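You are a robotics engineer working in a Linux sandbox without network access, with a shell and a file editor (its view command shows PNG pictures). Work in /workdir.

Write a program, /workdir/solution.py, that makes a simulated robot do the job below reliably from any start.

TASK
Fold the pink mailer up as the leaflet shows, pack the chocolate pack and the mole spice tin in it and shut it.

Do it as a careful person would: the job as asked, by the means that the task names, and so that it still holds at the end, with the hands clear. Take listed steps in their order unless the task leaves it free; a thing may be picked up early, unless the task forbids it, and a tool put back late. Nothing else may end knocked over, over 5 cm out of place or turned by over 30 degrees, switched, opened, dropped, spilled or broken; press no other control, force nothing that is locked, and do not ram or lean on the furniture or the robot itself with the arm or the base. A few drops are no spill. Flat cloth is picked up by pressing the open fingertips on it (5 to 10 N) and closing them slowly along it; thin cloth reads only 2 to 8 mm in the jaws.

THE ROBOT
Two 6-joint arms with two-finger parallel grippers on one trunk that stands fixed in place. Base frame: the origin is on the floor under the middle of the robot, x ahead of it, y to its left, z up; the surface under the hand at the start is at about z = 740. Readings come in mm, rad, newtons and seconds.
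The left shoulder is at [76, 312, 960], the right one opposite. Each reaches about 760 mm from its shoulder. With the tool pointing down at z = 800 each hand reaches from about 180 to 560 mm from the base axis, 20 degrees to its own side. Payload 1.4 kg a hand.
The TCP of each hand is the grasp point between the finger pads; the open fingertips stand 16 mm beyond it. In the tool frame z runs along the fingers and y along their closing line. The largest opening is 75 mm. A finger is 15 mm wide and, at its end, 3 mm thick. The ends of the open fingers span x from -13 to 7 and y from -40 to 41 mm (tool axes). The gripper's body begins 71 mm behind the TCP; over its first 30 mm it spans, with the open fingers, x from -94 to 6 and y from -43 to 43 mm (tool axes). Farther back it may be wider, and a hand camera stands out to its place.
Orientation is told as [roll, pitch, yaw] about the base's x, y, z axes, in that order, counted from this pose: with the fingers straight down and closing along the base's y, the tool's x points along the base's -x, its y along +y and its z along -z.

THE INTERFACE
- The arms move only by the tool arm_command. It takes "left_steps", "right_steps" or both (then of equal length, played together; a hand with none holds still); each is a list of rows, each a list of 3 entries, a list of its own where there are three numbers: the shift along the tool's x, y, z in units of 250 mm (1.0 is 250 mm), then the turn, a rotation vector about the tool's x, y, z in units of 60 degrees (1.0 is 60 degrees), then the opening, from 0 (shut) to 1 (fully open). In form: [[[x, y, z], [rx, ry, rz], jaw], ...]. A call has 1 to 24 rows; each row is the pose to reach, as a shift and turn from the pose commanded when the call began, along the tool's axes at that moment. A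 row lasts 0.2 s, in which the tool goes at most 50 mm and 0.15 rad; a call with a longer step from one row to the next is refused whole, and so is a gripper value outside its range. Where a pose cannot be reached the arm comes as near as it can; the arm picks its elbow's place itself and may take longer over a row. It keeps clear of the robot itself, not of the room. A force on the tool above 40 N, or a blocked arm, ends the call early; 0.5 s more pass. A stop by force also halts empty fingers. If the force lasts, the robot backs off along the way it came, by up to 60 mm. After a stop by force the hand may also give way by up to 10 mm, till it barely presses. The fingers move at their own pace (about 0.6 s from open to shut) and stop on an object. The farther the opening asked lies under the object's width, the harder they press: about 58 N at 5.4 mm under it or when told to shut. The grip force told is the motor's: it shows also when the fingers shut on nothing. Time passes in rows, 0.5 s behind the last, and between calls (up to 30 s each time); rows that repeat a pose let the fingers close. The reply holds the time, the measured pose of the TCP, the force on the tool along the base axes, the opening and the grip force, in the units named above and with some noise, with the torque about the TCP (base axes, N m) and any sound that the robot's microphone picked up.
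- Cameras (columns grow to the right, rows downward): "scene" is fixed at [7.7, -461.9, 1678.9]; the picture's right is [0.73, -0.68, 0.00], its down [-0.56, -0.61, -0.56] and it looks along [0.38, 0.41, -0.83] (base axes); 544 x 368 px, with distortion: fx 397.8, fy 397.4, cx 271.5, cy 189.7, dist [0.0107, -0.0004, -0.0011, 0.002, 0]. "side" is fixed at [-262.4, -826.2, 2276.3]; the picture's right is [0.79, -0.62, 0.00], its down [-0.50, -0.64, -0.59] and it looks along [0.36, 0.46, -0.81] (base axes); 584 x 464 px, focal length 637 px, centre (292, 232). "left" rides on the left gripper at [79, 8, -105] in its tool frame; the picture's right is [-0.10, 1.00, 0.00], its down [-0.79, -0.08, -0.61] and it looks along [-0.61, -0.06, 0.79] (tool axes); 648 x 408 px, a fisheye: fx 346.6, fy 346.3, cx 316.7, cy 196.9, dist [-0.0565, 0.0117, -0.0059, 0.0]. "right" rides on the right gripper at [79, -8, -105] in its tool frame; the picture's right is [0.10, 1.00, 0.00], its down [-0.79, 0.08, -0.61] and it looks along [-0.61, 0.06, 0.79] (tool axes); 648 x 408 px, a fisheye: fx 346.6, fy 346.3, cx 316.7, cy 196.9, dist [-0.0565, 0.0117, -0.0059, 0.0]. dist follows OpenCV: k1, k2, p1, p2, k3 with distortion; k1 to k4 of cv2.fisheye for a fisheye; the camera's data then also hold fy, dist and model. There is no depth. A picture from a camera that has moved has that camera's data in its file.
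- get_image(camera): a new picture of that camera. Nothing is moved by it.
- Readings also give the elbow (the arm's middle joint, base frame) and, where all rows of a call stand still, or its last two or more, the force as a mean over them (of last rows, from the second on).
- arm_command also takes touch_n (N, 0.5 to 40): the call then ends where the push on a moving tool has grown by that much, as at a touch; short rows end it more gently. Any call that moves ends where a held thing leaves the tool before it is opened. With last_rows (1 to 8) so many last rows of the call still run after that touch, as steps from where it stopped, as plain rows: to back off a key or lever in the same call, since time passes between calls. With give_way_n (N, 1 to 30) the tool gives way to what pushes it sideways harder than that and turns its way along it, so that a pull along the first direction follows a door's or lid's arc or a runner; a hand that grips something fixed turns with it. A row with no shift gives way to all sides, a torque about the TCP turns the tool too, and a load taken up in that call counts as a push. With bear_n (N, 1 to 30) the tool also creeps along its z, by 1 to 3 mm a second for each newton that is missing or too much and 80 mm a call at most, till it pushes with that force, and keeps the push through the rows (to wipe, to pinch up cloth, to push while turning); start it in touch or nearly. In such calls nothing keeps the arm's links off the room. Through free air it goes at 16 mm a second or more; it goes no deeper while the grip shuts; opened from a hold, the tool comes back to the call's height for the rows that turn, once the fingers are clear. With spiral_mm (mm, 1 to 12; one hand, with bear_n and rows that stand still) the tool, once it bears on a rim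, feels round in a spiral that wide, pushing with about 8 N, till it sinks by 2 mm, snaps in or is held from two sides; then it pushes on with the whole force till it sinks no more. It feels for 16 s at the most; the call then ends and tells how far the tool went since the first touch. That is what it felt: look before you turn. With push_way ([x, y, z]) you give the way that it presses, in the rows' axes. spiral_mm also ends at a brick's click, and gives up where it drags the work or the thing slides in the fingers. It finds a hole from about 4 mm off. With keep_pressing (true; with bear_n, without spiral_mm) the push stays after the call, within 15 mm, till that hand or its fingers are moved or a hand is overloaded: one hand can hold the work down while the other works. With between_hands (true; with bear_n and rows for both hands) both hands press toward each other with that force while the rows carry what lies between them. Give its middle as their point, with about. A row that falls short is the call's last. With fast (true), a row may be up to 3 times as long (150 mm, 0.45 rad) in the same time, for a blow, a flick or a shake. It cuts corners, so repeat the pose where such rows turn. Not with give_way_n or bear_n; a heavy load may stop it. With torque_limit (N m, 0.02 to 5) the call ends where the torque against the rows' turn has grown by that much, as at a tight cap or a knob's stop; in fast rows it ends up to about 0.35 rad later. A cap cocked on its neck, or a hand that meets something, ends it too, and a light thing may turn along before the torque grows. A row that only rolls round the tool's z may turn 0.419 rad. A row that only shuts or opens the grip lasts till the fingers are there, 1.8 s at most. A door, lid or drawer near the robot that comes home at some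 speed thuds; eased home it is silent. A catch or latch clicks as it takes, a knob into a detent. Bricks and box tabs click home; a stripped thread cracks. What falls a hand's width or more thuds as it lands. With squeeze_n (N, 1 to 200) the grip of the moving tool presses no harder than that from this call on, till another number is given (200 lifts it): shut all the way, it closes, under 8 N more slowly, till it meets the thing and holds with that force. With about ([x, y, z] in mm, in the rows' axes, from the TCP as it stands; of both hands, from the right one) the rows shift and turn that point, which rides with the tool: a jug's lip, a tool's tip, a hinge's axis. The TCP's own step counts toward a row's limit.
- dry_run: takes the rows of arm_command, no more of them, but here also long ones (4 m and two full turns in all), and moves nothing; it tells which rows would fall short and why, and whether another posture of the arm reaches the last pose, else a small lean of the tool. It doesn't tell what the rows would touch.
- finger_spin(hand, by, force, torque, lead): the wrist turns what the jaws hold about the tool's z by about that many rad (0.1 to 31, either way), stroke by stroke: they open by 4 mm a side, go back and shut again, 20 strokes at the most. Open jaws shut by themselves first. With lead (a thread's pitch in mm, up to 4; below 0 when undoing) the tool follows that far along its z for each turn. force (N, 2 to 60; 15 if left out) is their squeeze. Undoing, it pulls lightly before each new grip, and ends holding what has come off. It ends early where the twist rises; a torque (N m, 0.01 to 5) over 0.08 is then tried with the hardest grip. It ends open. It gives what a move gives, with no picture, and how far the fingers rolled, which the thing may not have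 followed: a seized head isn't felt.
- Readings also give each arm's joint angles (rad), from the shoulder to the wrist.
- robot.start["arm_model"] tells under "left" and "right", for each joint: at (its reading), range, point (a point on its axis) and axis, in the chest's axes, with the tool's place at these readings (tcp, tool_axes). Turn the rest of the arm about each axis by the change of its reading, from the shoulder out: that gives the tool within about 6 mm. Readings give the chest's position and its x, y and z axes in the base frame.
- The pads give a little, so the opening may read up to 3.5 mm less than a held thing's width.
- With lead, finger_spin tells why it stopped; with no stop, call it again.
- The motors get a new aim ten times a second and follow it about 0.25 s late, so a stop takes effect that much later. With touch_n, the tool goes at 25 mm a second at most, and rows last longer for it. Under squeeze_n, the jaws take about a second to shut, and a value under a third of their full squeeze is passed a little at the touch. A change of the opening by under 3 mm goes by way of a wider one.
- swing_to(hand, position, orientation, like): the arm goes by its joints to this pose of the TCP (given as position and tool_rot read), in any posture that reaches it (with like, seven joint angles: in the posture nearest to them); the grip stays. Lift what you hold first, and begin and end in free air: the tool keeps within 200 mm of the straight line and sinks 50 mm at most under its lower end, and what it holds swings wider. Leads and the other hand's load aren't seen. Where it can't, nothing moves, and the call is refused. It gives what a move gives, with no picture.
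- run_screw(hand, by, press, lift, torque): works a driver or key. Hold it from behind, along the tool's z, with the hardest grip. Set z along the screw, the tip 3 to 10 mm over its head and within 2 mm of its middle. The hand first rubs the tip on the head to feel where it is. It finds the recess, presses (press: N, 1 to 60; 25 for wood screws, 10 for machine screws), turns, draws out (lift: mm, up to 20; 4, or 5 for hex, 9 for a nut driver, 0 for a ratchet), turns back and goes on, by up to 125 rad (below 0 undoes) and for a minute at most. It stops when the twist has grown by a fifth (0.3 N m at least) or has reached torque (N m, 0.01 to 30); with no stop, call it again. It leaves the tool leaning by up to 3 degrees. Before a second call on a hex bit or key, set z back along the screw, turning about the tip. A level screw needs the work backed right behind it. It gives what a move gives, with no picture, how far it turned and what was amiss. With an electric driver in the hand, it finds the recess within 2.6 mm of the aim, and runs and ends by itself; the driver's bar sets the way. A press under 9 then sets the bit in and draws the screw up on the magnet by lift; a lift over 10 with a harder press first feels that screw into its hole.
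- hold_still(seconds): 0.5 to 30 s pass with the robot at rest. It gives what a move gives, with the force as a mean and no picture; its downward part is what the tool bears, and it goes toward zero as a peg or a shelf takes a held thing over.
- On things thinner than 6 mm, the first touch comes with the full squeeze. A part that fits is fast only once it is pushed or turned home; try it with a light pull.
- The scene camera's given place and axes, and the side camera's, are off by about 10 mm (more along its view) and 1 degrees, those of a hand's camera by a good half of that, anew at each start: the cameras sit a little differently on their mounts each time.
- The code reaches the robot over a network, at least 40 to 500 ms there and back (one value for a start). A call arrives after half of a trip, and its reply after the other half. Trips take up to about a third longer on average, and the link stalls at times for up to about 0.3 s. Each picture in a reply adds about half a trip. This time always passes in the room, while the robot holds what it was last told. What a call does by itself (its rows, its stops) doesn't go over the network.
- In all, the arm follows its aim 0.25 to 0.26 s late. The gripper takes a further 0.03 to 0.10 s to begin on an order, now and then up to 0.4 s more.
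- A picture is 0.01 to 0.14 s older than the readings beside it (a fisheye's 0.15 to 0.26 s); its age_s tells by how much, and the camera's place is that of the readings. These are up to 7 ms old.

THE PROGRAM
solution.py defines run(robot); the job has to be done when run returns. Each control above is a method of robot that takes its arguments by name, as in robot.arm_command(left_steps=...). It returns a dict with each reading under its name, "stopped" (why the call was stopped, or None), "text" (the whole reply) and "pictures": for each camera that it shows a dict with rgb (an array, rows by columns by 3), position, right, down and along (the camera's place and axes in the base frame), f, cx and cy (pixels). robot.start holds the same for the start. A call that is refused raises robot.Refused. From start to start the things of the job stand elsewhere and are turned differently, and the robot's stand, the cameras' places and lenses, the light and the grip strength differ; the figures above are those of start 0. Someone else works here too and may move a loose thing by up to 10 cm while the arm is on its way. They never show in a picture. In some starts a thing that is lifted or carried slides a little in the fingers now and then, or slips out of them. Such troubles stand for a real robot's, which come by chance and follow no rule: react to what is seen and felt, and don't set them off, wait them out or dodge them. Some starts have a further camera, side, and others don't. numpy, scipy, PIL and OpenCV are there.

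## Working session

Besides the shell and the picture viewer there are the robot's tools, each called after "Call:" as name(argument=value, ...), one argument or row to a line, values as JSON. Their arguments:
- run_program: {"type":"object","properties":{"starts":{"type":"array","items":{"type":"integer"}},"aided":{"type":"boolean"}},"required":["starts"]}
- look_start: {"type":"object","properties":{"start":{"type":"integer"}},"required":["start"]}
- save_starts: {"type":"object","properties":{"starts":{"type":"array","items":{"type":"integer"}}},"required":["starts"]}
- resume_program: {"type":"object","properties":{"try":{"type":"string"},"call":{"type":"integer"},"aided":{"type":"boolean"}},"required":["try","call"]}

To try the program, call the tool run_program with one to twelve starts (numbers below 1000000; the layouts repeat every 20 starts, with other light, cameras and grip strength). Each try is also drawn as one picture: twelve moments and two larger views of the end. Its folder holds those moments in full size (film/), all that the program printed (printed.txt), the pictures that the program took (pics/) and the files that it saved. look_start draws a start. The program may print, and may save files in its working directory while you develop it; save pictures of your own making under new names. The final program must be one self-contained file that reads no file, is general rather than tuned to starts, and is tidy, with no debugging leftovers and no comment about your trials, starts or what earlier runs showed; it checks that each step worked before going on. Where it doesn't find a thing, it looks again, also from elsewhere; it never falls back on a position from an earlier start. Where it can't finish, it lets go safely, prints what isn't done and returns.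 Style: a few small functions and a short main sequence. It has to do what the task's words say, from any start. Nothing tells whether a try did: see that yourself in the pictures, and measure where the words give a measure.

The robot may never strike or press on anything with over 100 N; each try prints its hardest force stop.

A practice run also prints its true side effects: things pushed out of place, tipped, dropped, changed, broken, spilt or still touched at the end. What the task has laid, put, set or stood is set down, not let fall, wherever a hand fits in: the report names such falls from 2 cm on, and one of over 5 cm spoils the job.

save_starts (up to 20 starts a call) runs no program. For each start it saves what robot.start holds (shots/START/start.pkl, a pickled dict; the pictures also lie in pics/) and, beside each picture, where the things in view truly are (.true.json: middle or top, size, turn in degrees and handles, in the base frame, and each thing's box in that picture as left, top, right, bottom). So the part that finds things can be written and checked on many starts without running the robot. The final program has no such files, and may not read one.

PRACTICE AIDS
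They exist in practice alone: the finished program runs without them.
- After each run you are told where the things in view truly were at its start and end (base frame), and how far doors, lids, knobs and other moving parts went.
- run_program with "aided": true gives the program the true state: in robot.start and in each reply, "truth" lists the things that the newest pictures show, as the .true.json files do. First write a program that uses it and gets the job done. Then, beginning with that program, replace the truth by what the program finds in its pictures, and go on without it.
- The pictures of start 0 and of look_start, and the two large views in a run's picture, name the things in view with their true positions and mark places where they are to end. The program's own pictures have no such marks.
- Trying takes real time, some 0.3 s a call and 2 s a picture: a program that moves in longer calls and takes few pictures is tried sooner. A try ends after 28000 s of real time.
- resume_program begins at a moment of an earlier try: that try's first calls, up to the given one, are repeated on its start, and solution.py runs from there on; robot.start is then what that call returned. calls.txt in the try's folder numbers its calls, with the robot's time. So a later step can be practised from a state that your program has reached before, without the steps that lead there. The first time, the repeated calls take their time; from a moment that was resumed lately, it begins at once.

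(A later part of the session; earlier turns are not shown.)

Call:
run_program(
  starts=[100,101,107,109,111,112,113,114,115,116,117,118],
  aided=true,
)

```text
start 100: the program ran to its end; ended at 1199 s after 572 calls; force stops 1, the hardest at 40 N; side effects: none; picture: runs/076_start100/film.png
truly, at the start (base frame, mm): pink mailer middle [318.0, 10.0, 741.0], turned -92.0 degrees; chocolate pack middle [591.0, 195.0, 750.0], turned -7.0 degrees; pink mailer inside top [322.0, 10.0, 743.0], turned -92.0 degrees; mole spice tin middle [509.0, -191.0, 750.0], turned -144.0 degrees; pink mailer right inner wall middle [313.0, -179.0, 741.0], turned to -0.0 degrees (shut 90.0, open 0.0); pink mailer left inner wall middle [323.0, 199.0, 741.0], turned to -0.0 degrees (shut 90.0, open 0.0); pink mailer right wall top middle [314.0, -145.0, 741.0], turned to -0.0 degrees (shut 90.0, open 0.0); masa trough middle [531.0, -632.0, 752.0], turned -82.0 degrees; pink mailer left wall top middle [323.0, 165.0, 741.0], turned to -0.0 degrees (shut 90.0, open 0.0); pink mailer right outer wall middle [315.0, -110.0, 741.0], turned to -0.0 degrees (shut 90.0, open 0.0); pink mailer right front ear middle [234.0, -95.0, 741.0], turned to -0.0 degrees (shut 90.0, open 0.0); pink mailer left outer wall middle [322.0, 130.0, 741.0], turned to -0.0 degrees (shut 90.0, open 0.0)
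truly, at the end (base frame, mm): pink mailer middle [406.0, 1.0, 741.0], turned -91.0 degrees; chocolate pack middle [413.0, 0.0, 753.0], turned -89.0 degrees; pink mailer inside top [410.0, 1.0, 743.0], turned -91.0 degrees; mole spice tin middle [410.0, 2.0, 773.0], turned -162.0 degrees; pink mailer left wall top middle [407.0, 86.0, 804.0], turned to 93.2 degrees (shut 90.0, open 0.0); pink mailer right wall top middle [405.0, -84.0, 804.0], turned to 93.8 degrees (shut 90.0, open 0.0); pink mailer left front ear middle [375.0, 86.0, 773.0], turned to 89.4 degrees (shut 90.0, open 0.0); pink mailer right front ear middle [374.0, -84.0, 773.0], turned to 89.4 degrees (shut 90.0, open 0.0); pink mailer left outer wall middle [407.0, 89.0, 773.0], turned to 89.6 degrees (shut 90.0, open 0.0); pink mailer right outer wall middle [405.0, -88.0, 773.0], turned to 89.6 degrees (shut 90.0, open 0.0); pink mailer right lid wing middle [407.0, -76.0, 779.0], turned to 89.8 degrees (shut 90.0, open 0.0); pink mailer left lid wing middle [408.0, 76.0, 779.0], turned to 95.1 degrees (shut 90.0, open 0.0); pink mailer left inner wall middle [407.0, 82.0, 773.0], turned to 86.1 degrees (shut 90.0, open 0.0); pink mailer right inner wall middle [405.0, -81.0, 773.0], turned to 85.5 degrees (shut 90.0, open 0.0); pink mailer left back ear middle [435.0, 86.0, 771.0], turned to 89.5 degrees (shut 90.0, open 0.0); pink mailer right back ear middle [433.0, -85.0, 771.0], turned to 89.5 degrees (shut 90.0, open 0.0)
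truly, parts that move: pink mailer right inner wall turns from 90 (shut) to 0 (open) degrees: -0 at the start, -1.6 to 106.5 on the way, 85.5 at the end; pink mailer left inner wall turns from 90 (shut) to 0 (open) degrees: -0 at the start, -0.1 to 110.6 on the way, 86.1 at the end; pink mailer right wall top turns from 90 (shut) to 0 (open) degrees: -0 at the start, -0 to 96.2 on the way, 93.8 at the end; pink mailer left wall top turns from 90 (shut) to 0 (open) degrees: -0 at the start, -0 to 96.2 on the way, 93.2 at the end; pink mailer right outer wall turns from 90 (shut) to 0 (open) degrees: -0 at the start, -0 to 90.5 on the way, 89.6 at the end; pink mailer right front ear turns from 90 (shut) to 0 (open) degrees: -0 at the start, -40.1 to 158.3 on the way, 89.4 at the end; pink mailer left outer wall turns from 90 (shut) to 0 (open) degrees: -0 at the start, -2.6 to 90.5 on the way, 89.6 at the end; pink mailer left front ear turns from 90 (shut) to 0 (open) degrees: -0 at the start, -35.9 to 155.4 on the way, 89.4 at the end

start 101: the program ran to its end; ended at 1128 s after 515 calls; force stops 2, the hardest at 41 N; side effects: none; picture: runs/076_start101/film.png
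truly, at the start (base frame, mm): pink mailer middle [354.0, 82.0, 741.0], turned -93.0 degrees; chocolate pack middle [542.0, 261.0, 750.0], turned -45.0 degrees; pink mailer inside top [358.0, 82.0, 743.0], turned -93.0 degrees; mole spice tin middle [488.0, -272.0, 750.0], turned 60.0 degrees; pink mailer left inner wall middle [365.0, 271.0, 741.0], turned to -0.0 degrees (shut 90.0, open 0.0); pink mailer left wall top middle [363.0, 237.0, 741.0], turned to -0.0 degrees (shut 90.0, open 0.0); pink mailer right inner wall middle [343.0, -106.0, 741.0], turned to -0.0 degrees (shut 90.0, open 0.0); pink mailer left outer wall middle [361.0, 202.0, 741.0], turned to -0.0 degrees (shut 90.0, open 0.0); pink mailer left front ear middle [279.0, 194.0, 741.0], turned to -0.0 degrees (shut 90.0, open 0.0); pink mailer right wall top middle [345.0, -72.0, 741.0], turned to -0.0 degrees (shut 90.0, open 0.0)
truly, at the end (base frame, mm): pink mailer middle [398.0, 4.0, 741.0], turned -90.0 degrees; chocolate pack middle [405.0, 6.0, 753.0], turned -92.0 degrees; pink mailer inside top [402.0, 4.0, 743.0], turned -90.0 degrees; mole spice tin middle [395.0, 6.0, 773.0], turned 49.0 degrees; pink mailer left wall top middle [398.0, 90.0, 804.0], turned to 92.9 degrees (shut 90.0, open 0.0); pink mailer right wall top middle [399.0, -81.0, 804.0], turned to 93.9 degrees (shut 90.0, open 0.0); pink mailer left front ear middle [366.0, 89.0, 773.0], turned to 89.4 degrees (shut 90.0, open 0.0); pink mailer right front ear middle [367.0, -81.0, 773.0], turned to 89.5 degrees (shut 90.0, open 0.0); pink mailer left outer wall middle [398.0, 93.0, 773.0], turned to 89.6 degrees (shut 90.0, open 0.0); pink mailer right outer wall middle [399.0, -84.0, 773.0], turned to 89.6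 degrees (shut 90.0, open 0.0); pink mailer left lid wing middle [399.0, 81.0, 779.0], turned to 90.7 degrees (shut 90.0, open 0.0); pink mailer left inner wall middle [398.0, 86.0, 774.0], turned to 86.5 degrees (shut 90.0, open 0.0); pink mailer right lid wing middle [400.0, -71.0, 779.0], turned to 94.7 degrees (shut 90.0, open 0.0); pink mailer right inner wall middle [399.0, -77.0, 773.0], turned to 85.5 degrees (shut 90.0, open 0.0); pink mailer left back ear middle [426.0, 90.0, 771.0], turned to 89.5 degrees (shut 90.0, open 0.0); pink mailer right back ear middle [427.0, -80.0, 771.0], turned to 89.9 degrees (shut 90.0, open 0.0)
truly, parts that move: pink mailer left inner wall turns from 90 (shut) to 0 (open) degrees: -0 at the start, -0 to 108.5 on the way, 86.5 at the end; pink mailer left wall top turns from 90 (shut) to 0 (open) degrees: -0 at the start, -0 to 98.2 on the way, 92.9 at the end; pink mailer right inner wall turns from 90 (shut) to 0 (open) degrees: -0 at the start, -0.1 to 100.8 on the way, 85.5 at the end; pink mailer left outer wall turns from 90 (shut) to 0 (open) degrees: -0 at the start, -1.5 to 90.5 on the way, 89.6 at the end; pink mailer left front ear turns from 90 (shut) to 0 (open) degrees: -0 at the start, -24.6 to 160 on the way, 89.4 at the end; pink mailer right wall top turns from 90 (shut) to 0 (open) degrees: -0 at the start, -0 to 96.1 on the way, 93.9 at the end; pink mailer front wall turns from 90 (shut) to 0 (open) degrees: 0 at the start, 0 to 146.1 on the way, 85 at the end; pink mailer left back ear turns from 90 (shut) to 0 (open) degrees: 0 at the start, -25.8 to 157 on the way, 89.5 at the end

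start 107: the program ran to its end; ended at 1025 s after 541 calls; force stops 2, the hardest at 42 N; side effects: none; picture: runs/076_start107/film.png
truly, at the start (base frame, mm): pink mailer middle [296.0, 87.0, 741.0], turned -78.0 degrees; chocolate pack middle [460.0, 300.0, 750.0], turned 25.0 degrees; pink mailer inside top [300.0, 87.0, 743.0], turned -78.0 degrees; mole spice tin middle [625.0, -255.0, 750.0], turned -150.0 degrees; pink mailer left back ear middle [354.0, 208.0, 741.0], turned to 0.0 degrees (shut 90.0, open 0.0); pink mailer left lid wing middle [437.0, 218.0, 741.0], turned to 0.0 degrees (shut 90.0, open 0.0); pink mailer left inner wall middle [258.0, 272.0, 741.0], turned to -0.0 degrees (shut 90.0, open 0.0); pink mailer left wall top middle [265.0, 238.0, 741.0], turned to -0.0 degrees (shut 90.0, open 0.0); pink mailer left outer wall middle [272.0, 204.0, 741.0], turned to -0.0 degrees (shut 90.0, open 0.0); pink mailer back wall middle [377.0, 103.0, 741.0], turned to -0.0 degrees (shut 90.0, open 0.0); pink mailer lid middle [457.0, 120.0, 741.0], turned to -0.0 degrees (shut 90.0, open 0.0); pink mailer left front ear middle [194.0, 176.0, 741.0], turned to -0.0 degrees (shut 90.0, open 0.0); pink mailer tuck flap middle [533.0, 135.0, 741.0], turned to -0.0 degrees (shut 90.0, open 0.0); pink mailer front wall middle [215.0, 70.0, 741.0], turned to 0.0 degrees (shut 90.0, open 0.0); pink mailer right lid wing middle [477.0, 21.0, 741.0], turned to 0.0 degrees (shut 90.0, open 0.0); pink mailer right back ear middle [397.0, -2.0, 741.0], turned to 0.0 degrees (shut 90.0, open 0.0)
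truly, at the end (base frame, mm): pink mailer middle [395.0, 8.0, 741.0], turned -88.0 degrees; chocolate pack middle [405.0, 10.0, 753.0], turned -87.0 degrees; pink mailer inside top [399.0, 8.0, 743.0], turned -88.0 degrees; mole spice tin middle [399.0, 9.0, 773.0], turned -151.0 degrees; pink mailer left wall top middle [393.0, 93.0, 804.0], turned to 92.5 degrees (shut 90.0, open 0.0); pink mailer right wall top middle [398.0, -77.0, 804.0], turned to 93.9 degrees (shut 90.0, open 0.0); pink mailer left front ear middle [361.0, 92.0, 773.0], turned to 89.4 degrees (shut 90.0, open 0.0); pink mailer right front ear middle [366.0, -78.0, 773.0], turned to 89.9 degrees (shut 90.0, open 0.0); pink mailer left outer wall middle [393.0, 97.0, 773.0], turned to 89.6 degrees (shut 90.0, open 0.0); pink mailer right outer wall middle [398.0, -80.0, 773.0], turned to 89.6 degrees (shut 90.0, open 0.0); pink mailer left lid wing middle [395.0, 83.0, 779.0], turned to 95.7 degrees (shut 90.0, open 0.0); pink mailer left inner wall middle [393.0, 90.0, 774.0], turned to 86.8 degrees (shut 90.0, open 0.0); pink mailer right lid wing middle [399.0, -68.0, 779.0], turned to 92.8 degrees (shut 90.0, open 0.0); pink mailer right inner wall middle [398.0, -73.0, 773.0], turned to 85.4 degrees (shut 90.0, open 0.0); pink mailer left back ear middle [421.0, 94.0, 771.0], turned to 89.5 degrees (shut 90.0, open 0.0); pink mailer right back ear middle [426.0, -76.0, 771.0], turned to 90.0 degrees (shut 90.0, open 0.0)
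truly, parts that move: pink mailer left back ear turns from 90 (shut) to 0 (open) degrees: 0 at the start, -25.7 to 157.2 on the way, 89.5 at the end; pink mailer left lid wing turns from 90 (shut) to 0 (open) degrees: 0 at the start, -11 to 167.6 on the way, 95.7 at the end; pink mailer left inner wall turns from 90 (shut) to 0 (open) degrees: -0 at the start, -0 to 108.1 on the way, 86.8 at the end; pink mailer left wall top turns from 90 (shut) to 0 (open) degrees: -0 at the start, -0 to 97.1 on the way, 92.5 at the end; pink mailer left outer wall turns from 90 (shut) to 0 (open) degrees: -0 at the start, -2.2 to 90.5 on the way, 89.6 at the end; pink mailer back wall turns from 90 (shut) to 0 (open) degrees: -0 at the start, -0 to 145.8 on the way, 91.2 at the end; pink mailer lid turns from 90 (shut) to 0 (open) degrees: -0 at the start, -14.2 to 91.5 on the way, 91.3 at the end; pink mailer left front ear turns from 90 (shut) to 0 (open) degrees: -0 at the start, -27.4 to 162 on the way, 89.4 at the end

start 109: the program ran to its end; ended at 1040 s after 566 calls; force stops 1, the hardest at 40 N; side effects: none; picture: runs/076_start109/film.png
truly, at the start (base frame, mm): pink mailer middle [298.0, -34.0, 741.0], turned -62.0 degrees; chocolate pack middle [520.0, 227.0, 750.0], turned -29.0 degrees; pink mailer inside top [301.0, -32.0, 743.0], turned -62.0 degrees; mole spice tin middle [571.0, -192.0, 750.0], turned -75.0 degrees; masa trough middle [531.0, -632.0, 752.0], turned -82.0 degrees; pink mailer right inner wall middle [386.0, -201.0, 741.0], turned to -0.0 degrees (shut 90.0, open 0.0); pink mailer right wall top middle [370.0, -171.0, 741.0], turned to -0.0 degrees (shut 90.0, open 0.0); pink mailer right front ear middle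 [276.0, -167.0, 741.0], turned to -0.0 degrees (shut 90.0, open 0.0); pink mailer left inner wall middle [209.0, 133.0, 741.0], turned to -0.0 degrees (shut 90.0, open 0.0); crank grip middle [705.0, -535.0, 767.0], turned -90.0 degrees; pink mailer right outer wall middle [354.0, -140.0, 741.0], turned to -0.0 degrees (shut 90.0, open 0.0); pink mailer left lid wing middle [396.0, 131.0, 741.0], turned to 0.0 degrees (shut 90.0, open 0.0); pink mailer left wall top middle [225.0, 103.0, 741.0], turned to -0.0 degrees (shut 90.0, open 0.0)
truly, at the end (base frame, mm): pink mailer middle [405.0, 14.0, 741.0], turned -89.0 degrees; chocolate pack middle [413.0, 16.0, 753.0], turned -88.0 degrees; pink mailer inside top [409.0, 14.0, 743.0], turned -89.0 degrees; mole spice tin middle [408.0, 15.0, 773.0], turned -91.0 degrees; pink mailer left wall top middle [403.0, 99.0, 804.0], turned to 92.0 degrees (shut 90.0, open 0.0); pink mailer right wall top middle [407.0, -71.0, 804.0], turned to 93.7 degrees (shut 90.0, open 0.0); pink mailer left front ear middle [372.0, 98.0, 773.0], turned to 89.4 degrees (shut 90.0, open 0.0); pink mailer right front ear middle [375.0, -72.0, 773.0], turned to 89.4 degrees (shut 90.0, open 0.0); pink mailer left outer wall middle [403.0, 102.0, 773.0], turned to 89.6 degrees (shut 90.0, open 0.0); pink mailer right outer wall middle [407.0, -75.0, 773.0], turned to 89.6 degrees (shut 90.0, open 0.0); pink mailer right lid wing middle [408.0, -63.0, 779.0], turned to 90.0 degrees (shut 90.0, open 0.0); pink mailer left lid wing middle [405.0, 88.0, 779.0], turned to 95.8 degrees (shut 90.0, open 0.0); pink mailer left inner wall middle [403.0, 95.0, 774.0], turned to 87.4 degrees (shut 90.0, open 0.0); pink mailer right inner wall middle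 [407.0, -68.0, 773.0], turned to 85.6 degrees (shut 90.0, open 0.0); pink mailer right back ear middle [435.0, -71.0, 771.0], turned to 89.5 degrees (shut 90.0, open 0.0); pink mailer left back ear middle [432.0, 99.0, 771.0], turned to 89.5 degrees (shut 90.0, open 0.0)
truly, parts that move: pink mailer right inner wall turns from 90 (shut) to 0 (open) degrees: -0 at the start, -0 to 112 on the way, 85.6 at the end; pink mailer right wall top turns from 90 (shut) to 0 (open) degrees: -0 at the start, -0 to 95.1 on the way, 93.7 at the end; pink mailer right front ear turns from 90 (shut) to 0 (open) degrees: -0 at the start, -23.4 to 157 on the way, 89.4 at the end; pink mailer left inner wall turns from 90 (shut) to 0 (open) degrees: -0 at the start, -0.1 to 105.8 on the way, 87.4 at the end; pink mailer right outer wall turns from 90 (shut) to 0 (open) degrees: -0 at the start, -0 to 90.7 on the way, 89.6 at the end; pink mailer left lid wing turns from 90 (shut) to 0 (open) degrees: 0 at the start, -9.4 to 169 on the way, 95.8 at the end; pink mailer left wall top turns from 90 (shut) to 0 (open) degrees: -0 at the start, -0 to 93.8 on the way, 92 at the end; pink mailer left back ear turns from 90 (shut) to 0 (open) degrees: 0 at the start, -23.5 to 157.2 on the way, 89.5 at the end

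start 111: the program ran to its end; ended at 947 s after 529 calls; force stops 1, the hardest at 42 N; side effects: none; picture: runs/076_start111/film.png
truly, at the start (base frame, mm): pink mailer middle [322.0, 80.0, 741.0], turned -65.0 degrees; chocolate pack middle [463.0, 318.0, 750.0], turned -155.0 degrees; pink mailer inside top [325.0, 81.0, 743.0], turned -65.0 degrees; mole spice tin middle [417.0, -225.0, 750.0], turned 126.0 degrees; pink mailer right front ear middle [293.0, -52.0, 741.0], turned to -0.0 degrees (shut 90.0, open 0.0); pink mailer front wall middle [247.0, 45.0, 741.0], turned to 0.0 degrees (shut 90.0, open 0.0); pink mailer right outer wall middle [373.0, -29.0, 741.0], turned to -0.0 degrees (shut 90.0, open 0.0); pink mailer right wall top middle [387.0, -61.0, 741.0], turned to -0.0 degrees (shut 90.0, open 0.0); pink mailer left back ear middle [350.0, 212.0, 741.0], turned to 0.0 degrees (shut 90.0, open 0.0); pink mailer left outer wall middle [271.0, 188.0, 741.0], turned to -0.0 degrees (shut 90.0, open 0.0); pink mailer right inner wall middle [402.0, -91.0, 741.0], turned to -0.0 degrees (shut 90.0, open 0.0); pink mailer left wall top middle [256.0, 220.0, 741.0], turned to -0.0 degrees (shut 90.0, open 0.0); pink mailer left inner wall middle [242.0, 251.0, 741.0], turned to -0.0 degrees (shut 90.0, open 0.0); pink mailer left lid wing middle [428.0, 240.0, 741.0], turned to 0.0 degrees (shut 90.0, open 0.0); pink mailer back wall middle [397.0, 115.0, 741.0], turned to -0.0 degrees (shut 90.0, open 0.0); pink mailer right back ear middle [441.0, 17.0, 741.0], turned to 0.0 degrees (shut 90.0, open 0.0)
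truly, at the end (base frame, mm): pink mailer middle [396.0, 9.0, 741.0], turned -90.0 degrees; chocolate pack middle [405.0, 10.0, 753.0], turned 90.0 degrees; pink mailer inside top [400.0, 9.0, 743.0], turned -90.0 degrees; mole spice tin middle [400.0, 10.0, 773.0], turned 111.0 degrees; pink mailer left wall top middle [395.0, 94.0, 804.0], turned to 92.5 degrees (shut 90.0, open 0.0); pink mailer right wall top middle [396.0, -77.0, 804.0], turned to 93.9 degrees (shut 90.0, open 0.0); pink mailer left front ear middle [364.0, 94.0, 773.0], turned to 89.4 degrees (shut 90.0, open 0.0); pink mailer right front ear middle [365.0, -77.0, 773.0], turned to 89.4 degrees (shut 90.0, open 0.0); pink mailer left outer wall middle [395.0, 97.0, 773.0], turned to 89.6 degrees (shut 90.0, open 0.0); pink mailer right outer wall middle [396.0, -80.0, 773.0], turned to 89.6 degrees (shut 90.0, open 0.0); pink mailer left lid wing middle [397.0, 86.0, 779.0], turned to 89.0 degrees (shut 90.0, open 0.0); pink mailer right lid wing middle [398.0, -67.0, 779.0], turned to 94.3 degrees (shut 90.0, open 0.0); pink mailer left inner wall middle [395.0, 90.0, 774.0], turned to 86.8 degrees (shut 90.0, open 0.0); pink mailer right inner wall middle [396.0, -73.0, 773.0], turned to 85.4 degrees (shut 90.0, open 0.0); pink mailer left back ear middle [424.0, 94.0, 771.0], turned to 89.5 degrees (shut 90.0, open 0.0); pink mailer right back ear middle [425.0, -76.0, 771.0], turned to 89.5 degrees (shut 90.0, open 0.0)
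truly, parts that move: pink mailer right front ear turns from 90 (shut) to 0 (open) degrees: -0 at the start, -31.7 to 162.7 on the way, 89.4 at the end; pink mailer front wall turns from 90 (shut) to 0 (open) degrees: 0 at the start, 0 to 148 on the way, 85.1 at the end; pink mailer right outer wall turns from 90 (shut) to 0 (open) degrees: -0 at the start, -0 to 90.5 on the way, 89.6 at the end; pink mailer right wall top turns from 90 (shut) to 0 (open) degrees: -0 at the start, -0 to 95.6 on the way, 93.9 at the end; pink mailer left back ear turns from 90 (shut) to 0 (open) degrees: 0 at the start, -24.6 to 157.8 on the way, 89.5 at the end; pink mailer left outer wall turns from 90 (shut) to 0 (open) degrees: -0 at the start, -1.8 to 90.5 on the way, 89.6 at the end; pink mailer right inner wall turns from 90 (shut) to 0 (open) degrees: -0 at the start, -0 to 102.8 on the way, 85.4 at the end; pink mailer left wall top turns from 90 (shut) to 0 (open) degrees: -0 at the start, -0 to 95.3 on the way, 92.5 at the end

start 112: the program ran to its end; ended at 980 s after 496 calls; force stops 1, the hardest at 40 N; side effects: none; picture: runs/076_start112/film.png
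truly, at the start (base frame, mm): pink mailer middle [298.0, 223.0, 741.0], turned -63.0 degrees; chocolate pack middle [496.0, 452.0, 750.0], turned 172.0 degrees; pink mailer inside top [302.0, 225.0, 743.0], turned -63.0 degrees; mole spice tin middle [416.0, -69.0, 750.0], turned 97.0 degrees; pink mailer right front ear middle [274.0, 91.0, 741.0], turned to -0.0 degrees (shut 90.0, open 0.0); pink mailer right wall top middle [368.0, 85.0, 741.0], turned to -0.0 degrees (shut 90.0, open 0.0); pink mailer right inner wall middle [383.0, 54.0, 741.0], turned to -0.0 degrees (shut 90.0, open 0.0); pink mailer right outer wall middle [352.0, 116.0, 741.0], turned to -0.0 degrees (shut 90.0, open 0.0); pink mailer front wall middle [224.0, 186.0, 741.0], turned to 0.0 degrees (shut 90.0, open 0.0); pink mailer right back ear middle [419.0, 164.0, 741.0], turned to 0.0 degrees (shut 90.0, open 0.0); pink mailer left inner wall middle [214.0, 392.0, 741.0], turned to -0.0 degrees (shut 90.0, open 0.0); pink mailer left wall top middle [229.0, 362.0, 741.0], turned to -0.0 degrees (shut 90.0, open 0.0); pink mailer back wall middle [373.0, 260.0, 741.0], turned to -0.0 degrees (shut 90.0, open 0.0); pink mailer left outer wall middle [245.0, 331.0, 741.0], turned to -0.0 degrees (shut 90.0, open 0.0); pink mailer left back ear middle [323.0, 356.0, 741.0], turned to 0.0 degrees (shut 90.0, open 0.0); pink mailer left front ear middle [177.0, 283.0, 741.0], turned to -0.0 degrees (shut 90.0, open 0.0)
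truly, at the end (base frame, mm): pink mailer middle [411.0, 9.0, 741.0], turned -88.0 degrees; chocolate pack middle [420.0, 11.0, 753.0], turned 92.0 degrees; mole spice tin middle [412.0, 10.0, 773.0], turned 60.0 degrees; pink mailer right wall top middle [414.0, -76.0, 804.0], turned to 93.9 degrees (shut 90.0, open 0.0); pink mailer left wall top middle [409.0, 94.0, 804.0], turned to 91.6 degrees (shut 90.0, open 0.0); pink mailer right front ear middle [383.0, -77.0, 773.0], turned to 89.4 degrees (shut 90.0, open 0.0); pink mailer left front ear middle [378.0, 93.0, 773.0], turned to 89.4 degrees (shut 90.0, open 0.0); pink mailer right outer wall middle [414.0, -80.0, 773.0], turned to 89.6 degrees (shut 90.0, open 0.0); pink mailer right lid wing middle [415.0, -69.0, 779.0], turned to 89.1 degrees (shut 90.0, open 0.0); pink mailer left outer wall middle [409.0, 97.0, 773.0], turned to 89.6 degrees (shut 90.0, open 0.0); pink mailer right inner wall middle [414.0, -73.0, 773.0], turned to 85.4 degrees (shut 90.0, open 0.0); pink mailer left lid wing middle [411.0, 85.0, 779.0], turned to 91.7 degrees (shut 90.0, open 0.0); pink mailer left inner wall middle [409.0, 90.0, 774.0], turned to 87.8 degrees (shut 90.0, open 0.0); pink mailer left back ear middle [437.0, 95.0, 771.0], turned to 89.5 degrees (shut 90.0, open 0.0); pink mailer lid middle [412.0, 9.0, 802.0], turned to 91.3 degrees (shut 90.0, open 0.0); pink mailer front wall middle [358.0, 7.0, 773.0], turned to 85.9 degrees (shut 90.0, open 0.0)
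truly, parts that move: pink mailer right front ear turns from 90 (shut) to 0 (open) degrees: -0 at the start, -26.2 to 156.1 on the way, 89.4 at the end; pink mailer right wall top turns from 90 (shut) to 0 (open) degrees: -0 at the start, -0 to 94.4 on the way, 93.9 at the end; pink mailer right inner wall turns from 90 (shut) to 0 (open) degrees: -0 at the start, -0 to 105.2 on the way, 85.4 at the end; pink mailer right outer wall turns from 90 (shut) to 0 (open) degrees: -0 at the start, -0.2 to 90.6 on the way, 89.6 at the end; pink mailer front wall turns from 90 (shut) to 0 (open) degrees: 0 at the start, 0 to 145.9 on the way, 85.9 at the end; pink mailer right back ear turns from 90 (shut) to 0 (open) degrees: 0 at the start, -9.8 to 162.7 on the way, 89.5 at the end; pink mailer left inner wall turns from 90 (shut) to 0 (open) degrees: -0 at the start, -0.1 to 110.6 on the way, 87.8 at the end; pink mailer left wall top turns from 90 (shut) to 0 (open) degrees: -0 at the start, -0 to 94.4 on the way, 91.6 at the end

start 113: the program ran to its end; ended at 1064 s after 519 calls; force stops 1, the hardest at 41 N; side effects: none; picture: runs/076_start113/film.png
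truly, at the start (base frame, mm): pink mailer middle [328.0, -140.0, 741.0], turned -74.0 degrees; chocolate pack middle [453.0, 203.0, 750.0], turned 58.0 degrees; pink mailer inside top [331.0, -139.0, 743.0], turned -74.0 degrees; mole spice tin middle [558.0, -345.0, 750.0], turned -70.0 degrees; pink mailer right inner wall middle [379.0, -322.0, 741.0], turned to -0.0 degrees (shut 90.0, open 0.0); masa trough middle [531.0, -732.0, 752.0], turned -82.0 degrees; pink mailer right wall top middle [370.0, -289.0, 741.0], turned to -0.0 degrees (shut 90.0, open 0.0); pink mailer right front ear middle [279.0, -266.0, 741.0], turned to -0.0 degrees (shut 90.0, open 0.0); pink mailer right outer wall middle [361.0, -256.0, 741.0], turned to -0.0 degrees (shut 90.0, open 0.0); pink mailer left inner wall middle [276.0, 41.0, 741.0], turned to -0.0 degrees (shut 90.0, open 0.0); pink mailer left wall top middle [285.0, 9.0, 741.0], turned to -0.0 degrees (shut 90.0, open 0.0)
truly, at the end (base frame, mm): pink mailer middle [393.0, 3.0, 741.0], turned -89.0 degrees; chocolate pack middle [402.0, 6.0, 753.0], turned -88.0 degrees; pink mailer inside top [397.0, 3.0, 743.0], turned -89.0 degrees; mole spice tin middle [396.0, 3.0, 773.0], turned -64.0 degrees; pink mailer left wall top middle [392.0, 88.0, 804.0], turned to 93.2 degrees (shut 90.0, open 0.0); pink mailer right wall top middle [395.0, -82.0, 804.0], turned to 93.9 degrees (shut 90.0, open 0.0); pink mailer left front ear middle [360.0, 87.0, 773.0], turned to 89.4 degrees (shut 90.0, open 0.0); pink mailer right front ear middle [364.0, -83.0, 773.0], turned to 89.7 degrees (shut 90.0, open 0.0); pink mailer left outer wall middle [392.0, 91.0, 773.0], turned to 89.6 degrees (shut 90.0, open 0.0);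 pink mailer right outer wall middle [395.0, -86.0, 773.0], turned to 89.6 degrees (shut 90.0, open 0.0); pink mailer left lid wing middle [393.0, 80.0, 779.0], turned to 90.5 degrees (shut 90.0, open 0.0); pink mailer right lid wing middle [396.0, -73.0, 779.0], turned to 92.0 degrees (shut 90.0, open 0.0); pink mailer left inner wall middle [392.0, 84.0, 773.0], turned to 86.2 degrees (shut 90.0, open 0.0); pink mailer right inner wall middle [395.0, -79.0, 773.0], turned to 85.4 degrees (shut 90.0, open 0.0); pink mailer left back ear middle [420.0, 88.0, 771.0], turned to 89.5 degrees (shut 90.0, open 0.0); pink mailer right back ear middle [423.0, -82.0, 771.0], turned to 89.5 degrees (shut 90.0, open 0.0)
truly, parts that move: pink mailer right inner wall turns from 90 (shut) to 0 (open) degrees: -0 at the start, -1.6 to 98.4 on the way, 85.4 at the end; pink mailer right wall top turns from 90 (shut) to 0 (open) degrees: -0 at the start, -0 to 95.7 on the way, 93.9 at the end; pink mailer right front ear turns from 90 (shut) to 0 (open) degrees: -0 at the start, -25.2 to 162 on the way, 89.7 at the end; pink mailer right outer wall turns from 90 (shut) to 0 (open) degrees: -0 at the start, -0 to 90.8 on the way, 89.6 at the end; pink mailer left inner wall turns from 90 (shut) to 0 (open) degrees: -0 at the start, -0.1 to 110.6 on the way, 86.2 at the end; pink mailer left wall top turns from 90 (shut) to 0 (open) degrees: -0 at the start, -0 to 96.4 on the way, 93.2 at the end; pink mailer front wall turns from 90 (shut) to 0 (open) degrees: 0 at the start, 0 to 145.6 on the way, 85 at the end; pink mailer left front ear turns from 90 (shut) to 0 (open) degrees: -0 at the start, -25.4 to 156.3 on the way, 89.4 at the end

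start 114: the program ran to its end; ended at 1089 s after 520 calls; force stops 0; side effects: none; picture: runs/076_start114/film.png
truly, at the start (base frame, mm): pink mailer middle [340.0, 68.0, 741.0], turned -91.0 degrees; chocolate pack middle [599.0, 174.0, 750.0], turned -7.0 degrees; pink mailer inside top [344.0, 68.0, 743.0], turned -91.0 degrees; mole spice tin middle [492.0, -245.0, 750.0], turned 40.0 degrees; pink mailer left inner wall middle [343.0, 256.0, 741.0], turned to -0.0 degrees (shut 90.0, open 0.0); masa trough middle [581.0, -682.0, 752.0], turned -82.0 degrees; pink mailer left wall top middle [343.0, 223.0, 741.0], turned to -0.0 degrees (shut 90.0, open 0.0); pink mailer left outer wall middle [342.0, 188.0, 741.0], turned to -0.0 degrees (shut 90.0, open 0.0); pink mailer left front ear middle [261.0, 177.0, 741.0], turned to -0.0 degrees (shut 90.0, open 0.0); pink mailer right inner wall middle [337.0, -121.0, 741.0], turned to -0.0 degrees (shut 90.0, open 0.0); pink mailer left back ear middle [424.0, 174.0, 741.0], turned to 0.0 degrees (shut 90.0, open 0.0)
truly, at the end (base frame, mm): pink mailer middle [399.0, 6.0, 741.0], turned -90.0 degrees; chocolate pack middle [408.0, 6.0, 753.0], turned -90.0 degrees; pink mailer inside top [403.0, 6.0, 743.0], turned -90.0 degrees; pink mailer left wall top middle [400.0, 91.0, 804.0], turned to 93.4 degrees (shut 90.0, open 0.0); pink mailer right wall top middle [399.0, -79.0, 804.0], turned to 93.8 degrees (shut 90.0, open 0.0); pink mailer left front ear middle [369.0, 91.0, 773.0], turned to 89.4 degrees (shut 90.0, open 0.0); pink mailer right front ear middle [368.0, -79.0, 773.0], turned to 89.4 degrees (shut 90.0, open 0.0); pink mailer left outer wall middle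 [400.0, 94.0, 773.0], turned to 89.6 degrees (shut 90.0, open 0.0); pink mailer right outer wall middle [399.0, -83.0, 773.0], turned to 89.6 degrees (shut 90.0, open 0.0); pink mailer left lid wing middle [401.0, 81.0, 779.0], turned to 94.0 degrees (shut 90.0, open 0.0); pink mailer right lid wing middle [401.0, -71.0, 779.0], turned to 89.1 degrees (shut 90.0, open 0.0); pink mailer left inner wall middle [400.0, 87.0, 773.0], turned to 85.9 degrees (shut 90.0, open 0.0); pink mailer right inner wall middle [399.0, -76.0, 773.0], turned to 85.6 degrees (shut 90.0, open 0.0); pink mailer left back ear middle [428.0, 91.0, 771.0], turned to 89.5 degrees (shut 90.0, open 0.0); pink mailer right back ear middle [428.0, -79.0, 771.0], turned to 89.6 degrees (shut 90.0, open 0.0); pink mailer lid middle [400.0, 6.0, 802.0], turned to 91.3 degrees (shut 90.0, open 0.0)
truly, parts that move: pink mailer left inner wall turns from 90 (shut) to 0 (open) degrees: -0 at the start, -0.1 to 110.4 on the way, 85.9 at the end; pink mailer left wall top turns from 90 (shut) to 0 (open) degrees: -0 at the start, -0 to 97.8 on the way, 93.4 at the end; pink mailer left outer wall turns from 90 (shut) to 0 (open) degrees: -0 at the start, -2.7 to 90.5 on the way, 89.6 at the end; pink mailer left front ear turns from 90 (shut) to 0 (open) degrees: -0 at the start, -27.1 to 158.9 on the way, 89.4 at the end; pink mailer right inner wall turns from 90 (shut) to 0 (open) degrees: -0 at the start, -0.1 to 109.6 on the way, 85.6 at the end; pink mailer left back ear turns from 90 (shut) to 0 (open) degrees: 0 at the start, -24.5 to 161.7 on the way, 89.5 at the end; pink mailer front wall turns from 90 (shut) to 0 (open) degrees: 0 at the start, 0 to 146.2 on the way, 86 at the end; pink mailer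 right wall top turns from 90 (shut) to 0 (open) degrees: -0 at the start, -0 to 95.6 on the way, 93.8 at the end

start 115: the program ran to its end; ended at 1231 s after 573 calls; force stops 1, the hardest at 40 N; side effects: none; picture: runs/076_start115/film.png
truly, at the start (base frame, mm): pink mailer middle [270.0, -3.0, 741.0], turned -54.0 degrees; chocolate pack middle [471.0, 317.0, 750.0], turned 20.0 degrees; pink mailer inside top [274.0, -1.0, 743.0], turned -54.0 degrees; mole spice tin middle [342.0, -289.0, 750.0], turned -33.0 degrees; pink mailer right inner wall middle [382.0, -155.0, 741.0], turned to -0.0 degrees (shut 90.0, open 0.0); pink mailer right wall top middle [362.0, -128.0, 741.0], turned to -0.0 degrees (shut 90.0, open 0.0); pink mailer right outer wall middle [341.0, -100.0, 741.0], turned to -0.0 degrees (shut 90.0, open 0.0); pink mailer right front ear middle [268.0, -138.0, 741.0], turned to -0.0 degrees (shut 90.0, open 0.0); pink mailer right back ear middle [400.0, -41.0, 741.0], turned to 0.0 degrees (shut 90.0, open 0.0); pink mailer front wall middle [204.0, -52.0, 741.0], turned to 0.0 degrees (shut 90.0, open 0.0); pink mailer right lid wing middle [462.0, 14.0, 741.0], turned to 0.0 degrees (shut 90.0, open 0.0); pink mailer back wall middle [337.0, 46.0, 741.0], turned to -0.0 degrees (shut 90.0, open 0.0); pink mailer lid middle [403.0, 94.0, 741.0], turned to -0.0 degrees (shut 90.0, open 0.0); pink mailer left front ear middle [141.0, 36.0, 741.0], turned to -0.0 degrees (shut 90.0, open 0.0); pink mailer left outer wall middle [199.0, 94.0, 741.0], turned to -0.0 degrees (shut 90.0, open 0.0); pink mailer left back ear middle [272.0, 132.0, 741.0], turned to 0.0 degrees (shut 90.0, open 0.0)
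truly, at the end (base frame, mm): pink mailer middle [410.0, 6.0, 741.0], turned -89.0 degrees; chocolate pack middle [416.0, 8.0, 753.0], turned -88.0 degrees; pink mailer inside top [414.0, 6.0, 743.0], turned -89.0 degrees; mole spice tin middle [411.0, 9.0, 773.0], turned -4.0 degrees; pink mailer left wall top middle [408.0, 91.0, 804.0], turned to 90.7 degrees (shut 90.0, open 0.0); pink mailer right wall top middle [411.0, -79.0, 804.0], turned to 93.9 degrees (shut 90.0, open 0.0); pink mailer left front ear middle [377.0, 91.0, 773.0], turned to 89.4 degrees (shut 90.0, open 0.0); pink mailer right front ear middle [380.0, -80.0, 773.0], turned to 89.7 degrees (shut 90.0, open 0.0); pink mailer left outer wall middle [408.0, 95.0, 773.0], turned to 89.6 degrees (shut 90.0, open 0.0); pink mailer right outer wall middle [411.0, -82.0, 773.0], turned to 89.6 degrees (shut 90.0, open 0.0); pink mailer right lid wing middle [413.0, -71.0, 779.0], turned to 89.0 degrees (shut 90.0, open 0.0); pink mailer left lid wing middle [410.0, 81.0, 779.0], turned to 95.8 degrees (shut 90.0, open 0.0); pink mailer left inner wall middle [408.0, 87.0, 774.0], turned to 88.6 degrees (shut 90.0, open 0.0); pink mailer right inner wall middle [411.0, -75.0, 773.0], turned to 85.4 degrees (shut 90.0, open 0.0); pink mailer left back ear middle [436.0, 92.0, 771.0], turned to 89.5 degrees (shut 90.0, open 0.0); pink mailer right back ear middle [440.0, -79.0, 771.0], turned to 89.5 degrees (shut 90.0, open 0.0)
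truly, parts that move: pink mailer right inner wall turns from 90 (shut) to 0 (open) degrees: -0 at the start, -0 to 109.8 on the way, 85.4 at the end; pink mailer right wall top turns from 90 (shut) to 0 (open) degrees: -0 at the start, -0 to 94.1 on the way, 93.9 at the end; pink mailer right outer wall turns from 90 (shut) to 0 (open) degrees: -0 at the start, -0 to 90.8 on the way, 89.6 at the end; pink mailer right front ear turns from 90 (shut) to 0 (open) degrees: -0 at the start, -24.8 to 157.9 on the way, 89.7 at the end; pink mailer right back ear turns from 90 (shut) to 0 (open) degrees: 0 at the start, -12.1 to 164.8 on the way, 89.5 at the end; pink mailer front wall turns from 90 (shut) to 0 (open) degrees: 0 at the start, 0 to 145.4 on the way, 84.9 at the end; pink mailer right lid wing turns from 90 (shut) to 0 (open) degrees: 0 at the start, 0 to 151.4 on the way, 89 at the end; pink mailer back wall turns from 90 (shut) to 0 (open) degrees: -0 at the start, -0 to 146.1 on the way, 91.2 at the end

start 116: the program ran to its end; ended at 920 s after 516 calls; force stops 0; side effects: none; picture: runs/076_start116/film.png
truly, at the start (base frame, mm): pink mailer middle [317.0, 11.0, 741.0], turned -82.0 degrees; chocolate pack middle [565.0, 230.0, 750.0], turned 110.0 degrees; pink mailer inside top [321.0, 11.0, 743.0], turned -82.0 degrees; mole spice tin middle [509.0, -176.0, 750.0], turned 52.0 degrees; masa trough middle [581.0, -682.0, 752.0], turned -82.0 degrees; pink mailer left inner wall middle [291.0, 198.0, 741.0], turned to -0.0 degrees (shut 90.0, open 0.0); pink mailer right inner wall middle [344.0, -176.0, 741.0], turned to -0.0 degrees (shut 90.0, open 0.0); pink mailer left wall top middle [295.0, 164.0, 741.0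], turned to -0.0 degrees (shut 90.0, open 0.0); pink mailer right wall top middle [339.0, -142.0, 741.0], turned to -0.0 degrees (shut 90.0, open 0.0)
truly, at the end (base frame, mm): pink mailer middle [403.0, -6.0, 741.0], turned -90.0 degrees; chocolate pack middle [413.0, -5.0, 753.0], turned 89.0 degrees; pink mailer inside top [407.0, -6.0, 743.0], turned -90.0 degrees; mole spice tin middle [411.0, -5.0, 773.0], turned 31.0 degrees; pink mailer left wall top middle [404.0, 80.0, 805.0], turned to 89.6 degrees (shut 90.0, open 0.0); pink mailer right wall top middle [403.0, -91.0, 804.0], turned to 93.9 degrees (shut 90.0, open 0.0); pink mailer left front ear middle [372.0, 80.0, 773.0], turned to 89.4 degrees (shut 90.0, open 0.0); pink mailer right front ear middle [371.0, -91.0, 773.0], turned to 89.4 degrees (shut 90.0, open 0.0); pink mailer left outer wall middle [404.0, 83.0, 773.0], turned to 89.6 degrees (shut 90.0, open 0.0); pink mailer left lid wing middle [405.0, 71.0, 779.0], turned to 90.3 degrees (shut 90.0, open 0.0); pink mailer right outer wall middle [403.0, -94.0, 773.0], turned to 89.6 degrees (shut 90.0, open 0.0); pink mailer left inner wall middle [404.0, 76.0, 774.0], turned to 89.8 degrees (shut 90.0, open 0.0); pink mailer right lid wing middle [404.0, -83.0, 779.0], turned to 90.4 degrees (shut 90.0, open 0.0); pink mailer right inner wall middle [403.0, -87.0, 773.0], turned to 85.5 degrees (shut 90.0, open 0.0); pink mailer left back ear middle [432.0, 79.0, 771.0], turned to 89.5 degrees (shut 90.0, open 0.0); pink mailer right back ear middle [431.0, -91.0, 771.0], turned to 89.5 degrees (shut 90.0, open 0.0)
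truly, parts that move: pink mailer left inner wall turns from 90 (shut) to 0 (open) degrees: -0 at the start, -0.1 to 108.6 on the way, 89.8 at the end; pink mailer right inner wall turns from 90 (shut) to 0 (open) degrees: -0 at the start, -0 to 109.8 on the way, 85.5 at the end; pink mailer left wall top turns from 90 (shut) to 0 (open) degrees: -0 at the start, -0 to 91.6 on the way, 89.6 at the end; pink mailer right wall top turns from 90 (shut) to 0 (open) degrees: -0 at the start, -0 to 94.2 on the way, 93.9 at the end; pink mailer left outer wall turns from 90 (shut) to 0 (open) degrees: -0 at the start, -2.4 to 91 on the way, 89.6 at the end; pink mailer right front ear turns from 90 (shut) to 0 (open) degrees: -0 at the start, -22.5 to 160.1 on the way, 89.4 at the end; pink mailer left front ear turns from 90 (shut) to 0 (open) degrees: -0 at the start, -22.7 to 160.8 on the way, 89.4 at the end; pink mailer right outer wall turns from 90 (shut) to 0 (open) degrees: -0 at the start, -0 to 90.8 on the way, 89.6 at the end

start 117: the program ran to its end; ended at 881 s after 489 calls; force stops 0; side effects: none; picture: runs/076_start117/film.png
truly, at the start (base frame, mm): pink mailer middle [377.0, 90.0, 741.0], turned -78.0 degrees; chocolate pack middle [558.0, 370.0, 750.0], turned -118.0 degrees; pink mailer inside top [381.0, 91.0, 743.0], turned -78.0 degrees; mole spice tin middle [464.0, -211.0, 750.0], turned 14.0 degrees; pink mailer left inner wall middle [338.0, 275.0, 741.0], turned to -0.0 degrees (shut 90.0, open 0.0); pink mailer left wall top middle [345.0, 242.0, 741.0], turned to -0.0 degrees (shut 90.0, open 0.0); pink mailer left outer wall middle [352.0, 208.0, 741.0], turned to -0.0 degrees (shut 90.0, open 0.0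); pink mailer left front ear middle [275.0, 179.0, 741.0], turned to -0.0 degrees (shut 90.0, open 0.0); masa trough middle [581.0, -582.0, 752.0], turned -82.0 degrees; pink mailer right inner wall middle [416.0, -94.0, 741.0], turned to -0.0 degrees (shut 90.0, open 0.0); pink mailer left back ear middle [435.0, 213.0, 741.0], turned to 0.0 degrees (shut 90.0, open 0.0); pink mailer right wall top middle [409.0, -61.0, 741.0], turned to -0.0 degrees (shut 90.0, open 0.0)
truly, at the end (base frame, mm): pink mailer middle [403.0, 8.0, 741.0], turned -89.0 degrees; chocolate pack middle [412.0, 10.0, 753.0], turned 91.0 degrees; pink mailer inside top [407.0, 8.0, 743.0], turned -89.0 degrees; mole spice tin middle [406.0, 9.0, 773.0], turned -2.0 degrees; pink mailer right wall top middle [404.0, -78.0, 804.0], turned to 94.0 degrees (shut 90.0, open 0.0); pink mailer left wall top middle [402.0, 93.0, 804.0], turned to 92.7 degrees (shut 90.0, open 0.0); pink mailer right front ear middle [372.0, -78.0, 773.0], turned to 89.5 degrees (shut 90.0, open 0.0); pink mailer left front ear middle [371.0, 92.0, 773.0], turned to 89.4 degrees (shut 90.0, open 0.0); pink mailer right outer wall middle [404.0, -81.0, 773.0], turned to 89.6 degrees (shut 90.0, open 0.0); pink mailer left outer wall middle [402.0, 96.0, 773.0], turned to 89.6 degrees (shut 90.0, open 0.0); pink mailer right lid wing middle [405.0, -68.0, 779.0], turned to 92.4 degrees (shut 90.0, open 0.0); pink mailer left lid wing middle [404.0, 85.0, 779.0], turned to 89.2 degrees (shut 90.0, open 0.0); pink mailer right inner wall middle [404.0, -74.0, 773.0], turned to 85.4 degrees (shut 90.0, open 0.0); pink mailer left inner wall middle [402.0, 89.0, 774.0], turned to 86.7 degrees (shut 90.0, open 0.0);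 pink mailer left back ear middle [431.0, 93.0, 771.0], turned to 89.5 degrees (shut 90.0, open 0.0); pink mailer lid middle [403.0, 8.0, 802.0], turned to 91.4 degrees (shut 90.0, open 0.0)
truly, parts that move: pink mailer left inner wall turns from 90 (shut) to 0 (open) degrees: -0 at the start, -0 to 106.7 on the way, 86.7 at the end; pink mailer left wall top turns from 90 (shut) to 0 (open) degrees: -0 at the start, -0 to 95.5 on the way, 92.7 at the end; pink mailer left outer wall turns from 90 (shut) to 0 (open) degrees: -0 at the start, -1.8 to 90.6 on the way, 89.6 at the end; pink mailer left front ear turns from 90 (shut) to 0 (open) degrees: -0 at the start, -25.4 to 154.5 on the way, 89.4 at the end; pink mailer right inner wall turns from 90 (shut) to 0 (open) degrees: -0 at the start, -0 to 110.7 on the way, 85.4 at the end; pink mailer left back ear turns from 90 (shut) to 0 (open) degrees: 0 at the start, -24.4 to 158.4 on the way, 89.5 at the end; pink mailer right wall top turns from 90 (shut) to 0 (open) degrees: -0 at the start, -0 to 96.6 on the way, 94 at the end; pink mailer front wall turns from 90 (shut) to 0 (open) degrees: 0 at the start, 0 to 145.6 on the way, 85 at the end

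start 118: the program ran to its end; ended at 1195 s after 577 calls; force stops 0; side effects: none; picture: runs/076_start118/film.png
truly, at the start (base frame, mm): pink mailer middle [309.0, 75.0, 741.0], turned -103.0 degrees; chocolate pack middle [464.0, 222.0, 750.0], turned -88.0 degrees; pink mailer inside top [313.0, 74.0, 743.0], turned -103.0 degrees; mole spice tin middle [475.0, -247.0, 750.0], turned -95.0 degrees; pink mailer left outer wall middle [335.0, 192.0, 741.0], turned to -0.0 degrees (shut 90.0, open 0.0); pink mailer left wall top middle [343.0, 226.0, 741.0], turned to -0.0 degrees (shut 90.0, open 0.0); pink mailer left inner wall middle [351.0, 259.0, 741.0], turned to -0.0 degrees (shut 90.0, open 0.0); pink mailer left back ear middle [412.0, 162.0, 741.0], turned to 0.0 degrees (shut 90.0, open 0.0); pink mailer left front ear middle [253.0, 198.0, 741.0], turned to -0.0 degrees (shut 90.0, open 0.0); pink mailer back wall middle [390.0, 57.0, 741.0], turned to -0.0 degrees (shut 90.0, open 0.0); pink mailer front wall middle [228.0, 94.0, 741.0], turned to 0.0 degrees (shut 90.0, open 0.0); pink mailer left lid wing middle [491.0, 137.0, 741.0], turned to 0.0 degrees (shut 90.0, open 0.0); pink mailer lid middle [469.0, 39.0, 741.0], turned to -0.0 degrees (shut 90.0, open 0.0); pink mailer right back ear middle [365.0, -48.0, 741.0], turned to 0.0 degrees (shut 90.0, open 0.0); pink mailer right outer wall middle [282.0, -42.0, 741.0], turned to -0.0 degrees (shut 90.0, open 0.0); pink mailer right front ear middle [205.0, -11.0, 741.0], turned to -0.0 degrees (shut 90.0, open 0.0)
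truly, at the end (base frame, mm): pink mailer middle [406.0, 12.0, 741.0], turned -89.0 degrees; chocolate pack middle [414.0, 12.0, 753.0], turned -90.0 degrees; pink mailer inside top [410.0, 12.0, 743.0], turned -89.0 degrees; mole spice tin middle [403.0, 15.0, 773.0], turned -103.0 degrees; pink mailer left wall top middle [404.0, 97.0, 804.0], turned to 92.5 degrees (shut 90.0, open 0.0); pink mailer right wall top middle [408.0, -73.0, 804.0], turned to 93.9 degrees (shut 90.0, open 0.0); pink mailer left front ear middle [372.0, 96.0, 773.0], turned to 89.4 degrees (shut 90.0, open 0.0); pink mailer right front ear middle [376.0, -74.0, 773.0], turned to 89.7 degrees (shut 90.0, open 0.0); pink mailer left outer wall middle [404.0, 100.0, 773.0], turned to 89.6 degrees (shut 90.0, open 0.0); pink mailer right outer wall middle [408.0, -77.0, 773.0], turned to 89.6 degrees (shut 90.0, open 0.0); pink mailer left lid wing middle [406.0, 87.0, 779.0], turned to 95.7 degrees (shut 90.0, open 0.0); pink mailer left inner wall middle [404.0, 93.0, 774.0], turned to 86.8 degrees (shut 90.0, open 0.0); pink mailer right lid wing middle [409.0, -63.0, 779.0], turned to 95.5 degrees (shut 90.0, open 0.0); pink mailer right inner wall middle [408.0, -69.0, 773.0], turned to 85.4 degrees (shut 90.0, open 0.0); pink mailer left back ear middle [432.0, 98.0, 771.0], turned to 89.5 degrees (shut 90.0, open 0.0); pink mailer lid middle [406.0, 12.0, 802.0], turned to 91.4 degrees (shut 90.0, open 0.0)
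truly, parts that move: pink mailer left outer wall turns from 90 (shut) to 0 (open) degrees: -0 at the start, -1.8 to 90.6 on the way, 89.6 at the end; pink mailer left wall top turns from 90 (shut) to 0 (open) degrees: -0 at the start, -0 to 94.4 on the way, 92.5 at the end; pink mailer left inner wall turns from 90 (shut) to 0 (open) degrees: -0 at the start, -1.4 to 110.5 on the way, 86.8 at the end; pink mailer left back ear turns from 90 (shut) to 0 (open) degrees: 0 at the start, -23.1 to 158.9 on the way, 89.5 at the end; pink mailer left front ear turns from 90 (shut) to 0 (open) degrees: -0 at the start, -32.6 to 156.8 on the way, 89.4 at the end; pink mailer back wall turns from 90 (shut) to 0 (open) degrees: -0 at the start, -0 to 144.7 on the way, 91.2 at the end; pink mailer front wall turns from 90 (shut) to 0 (open) degrees: 0 at the start, 0 to 148.2 on the way, 85 at the end; pink mailer left lid wing turns from 90 (shut) to 0 (open) degrees: 0 at the start, -9.2 to 168.7 on the way, 95.7 at the end
```

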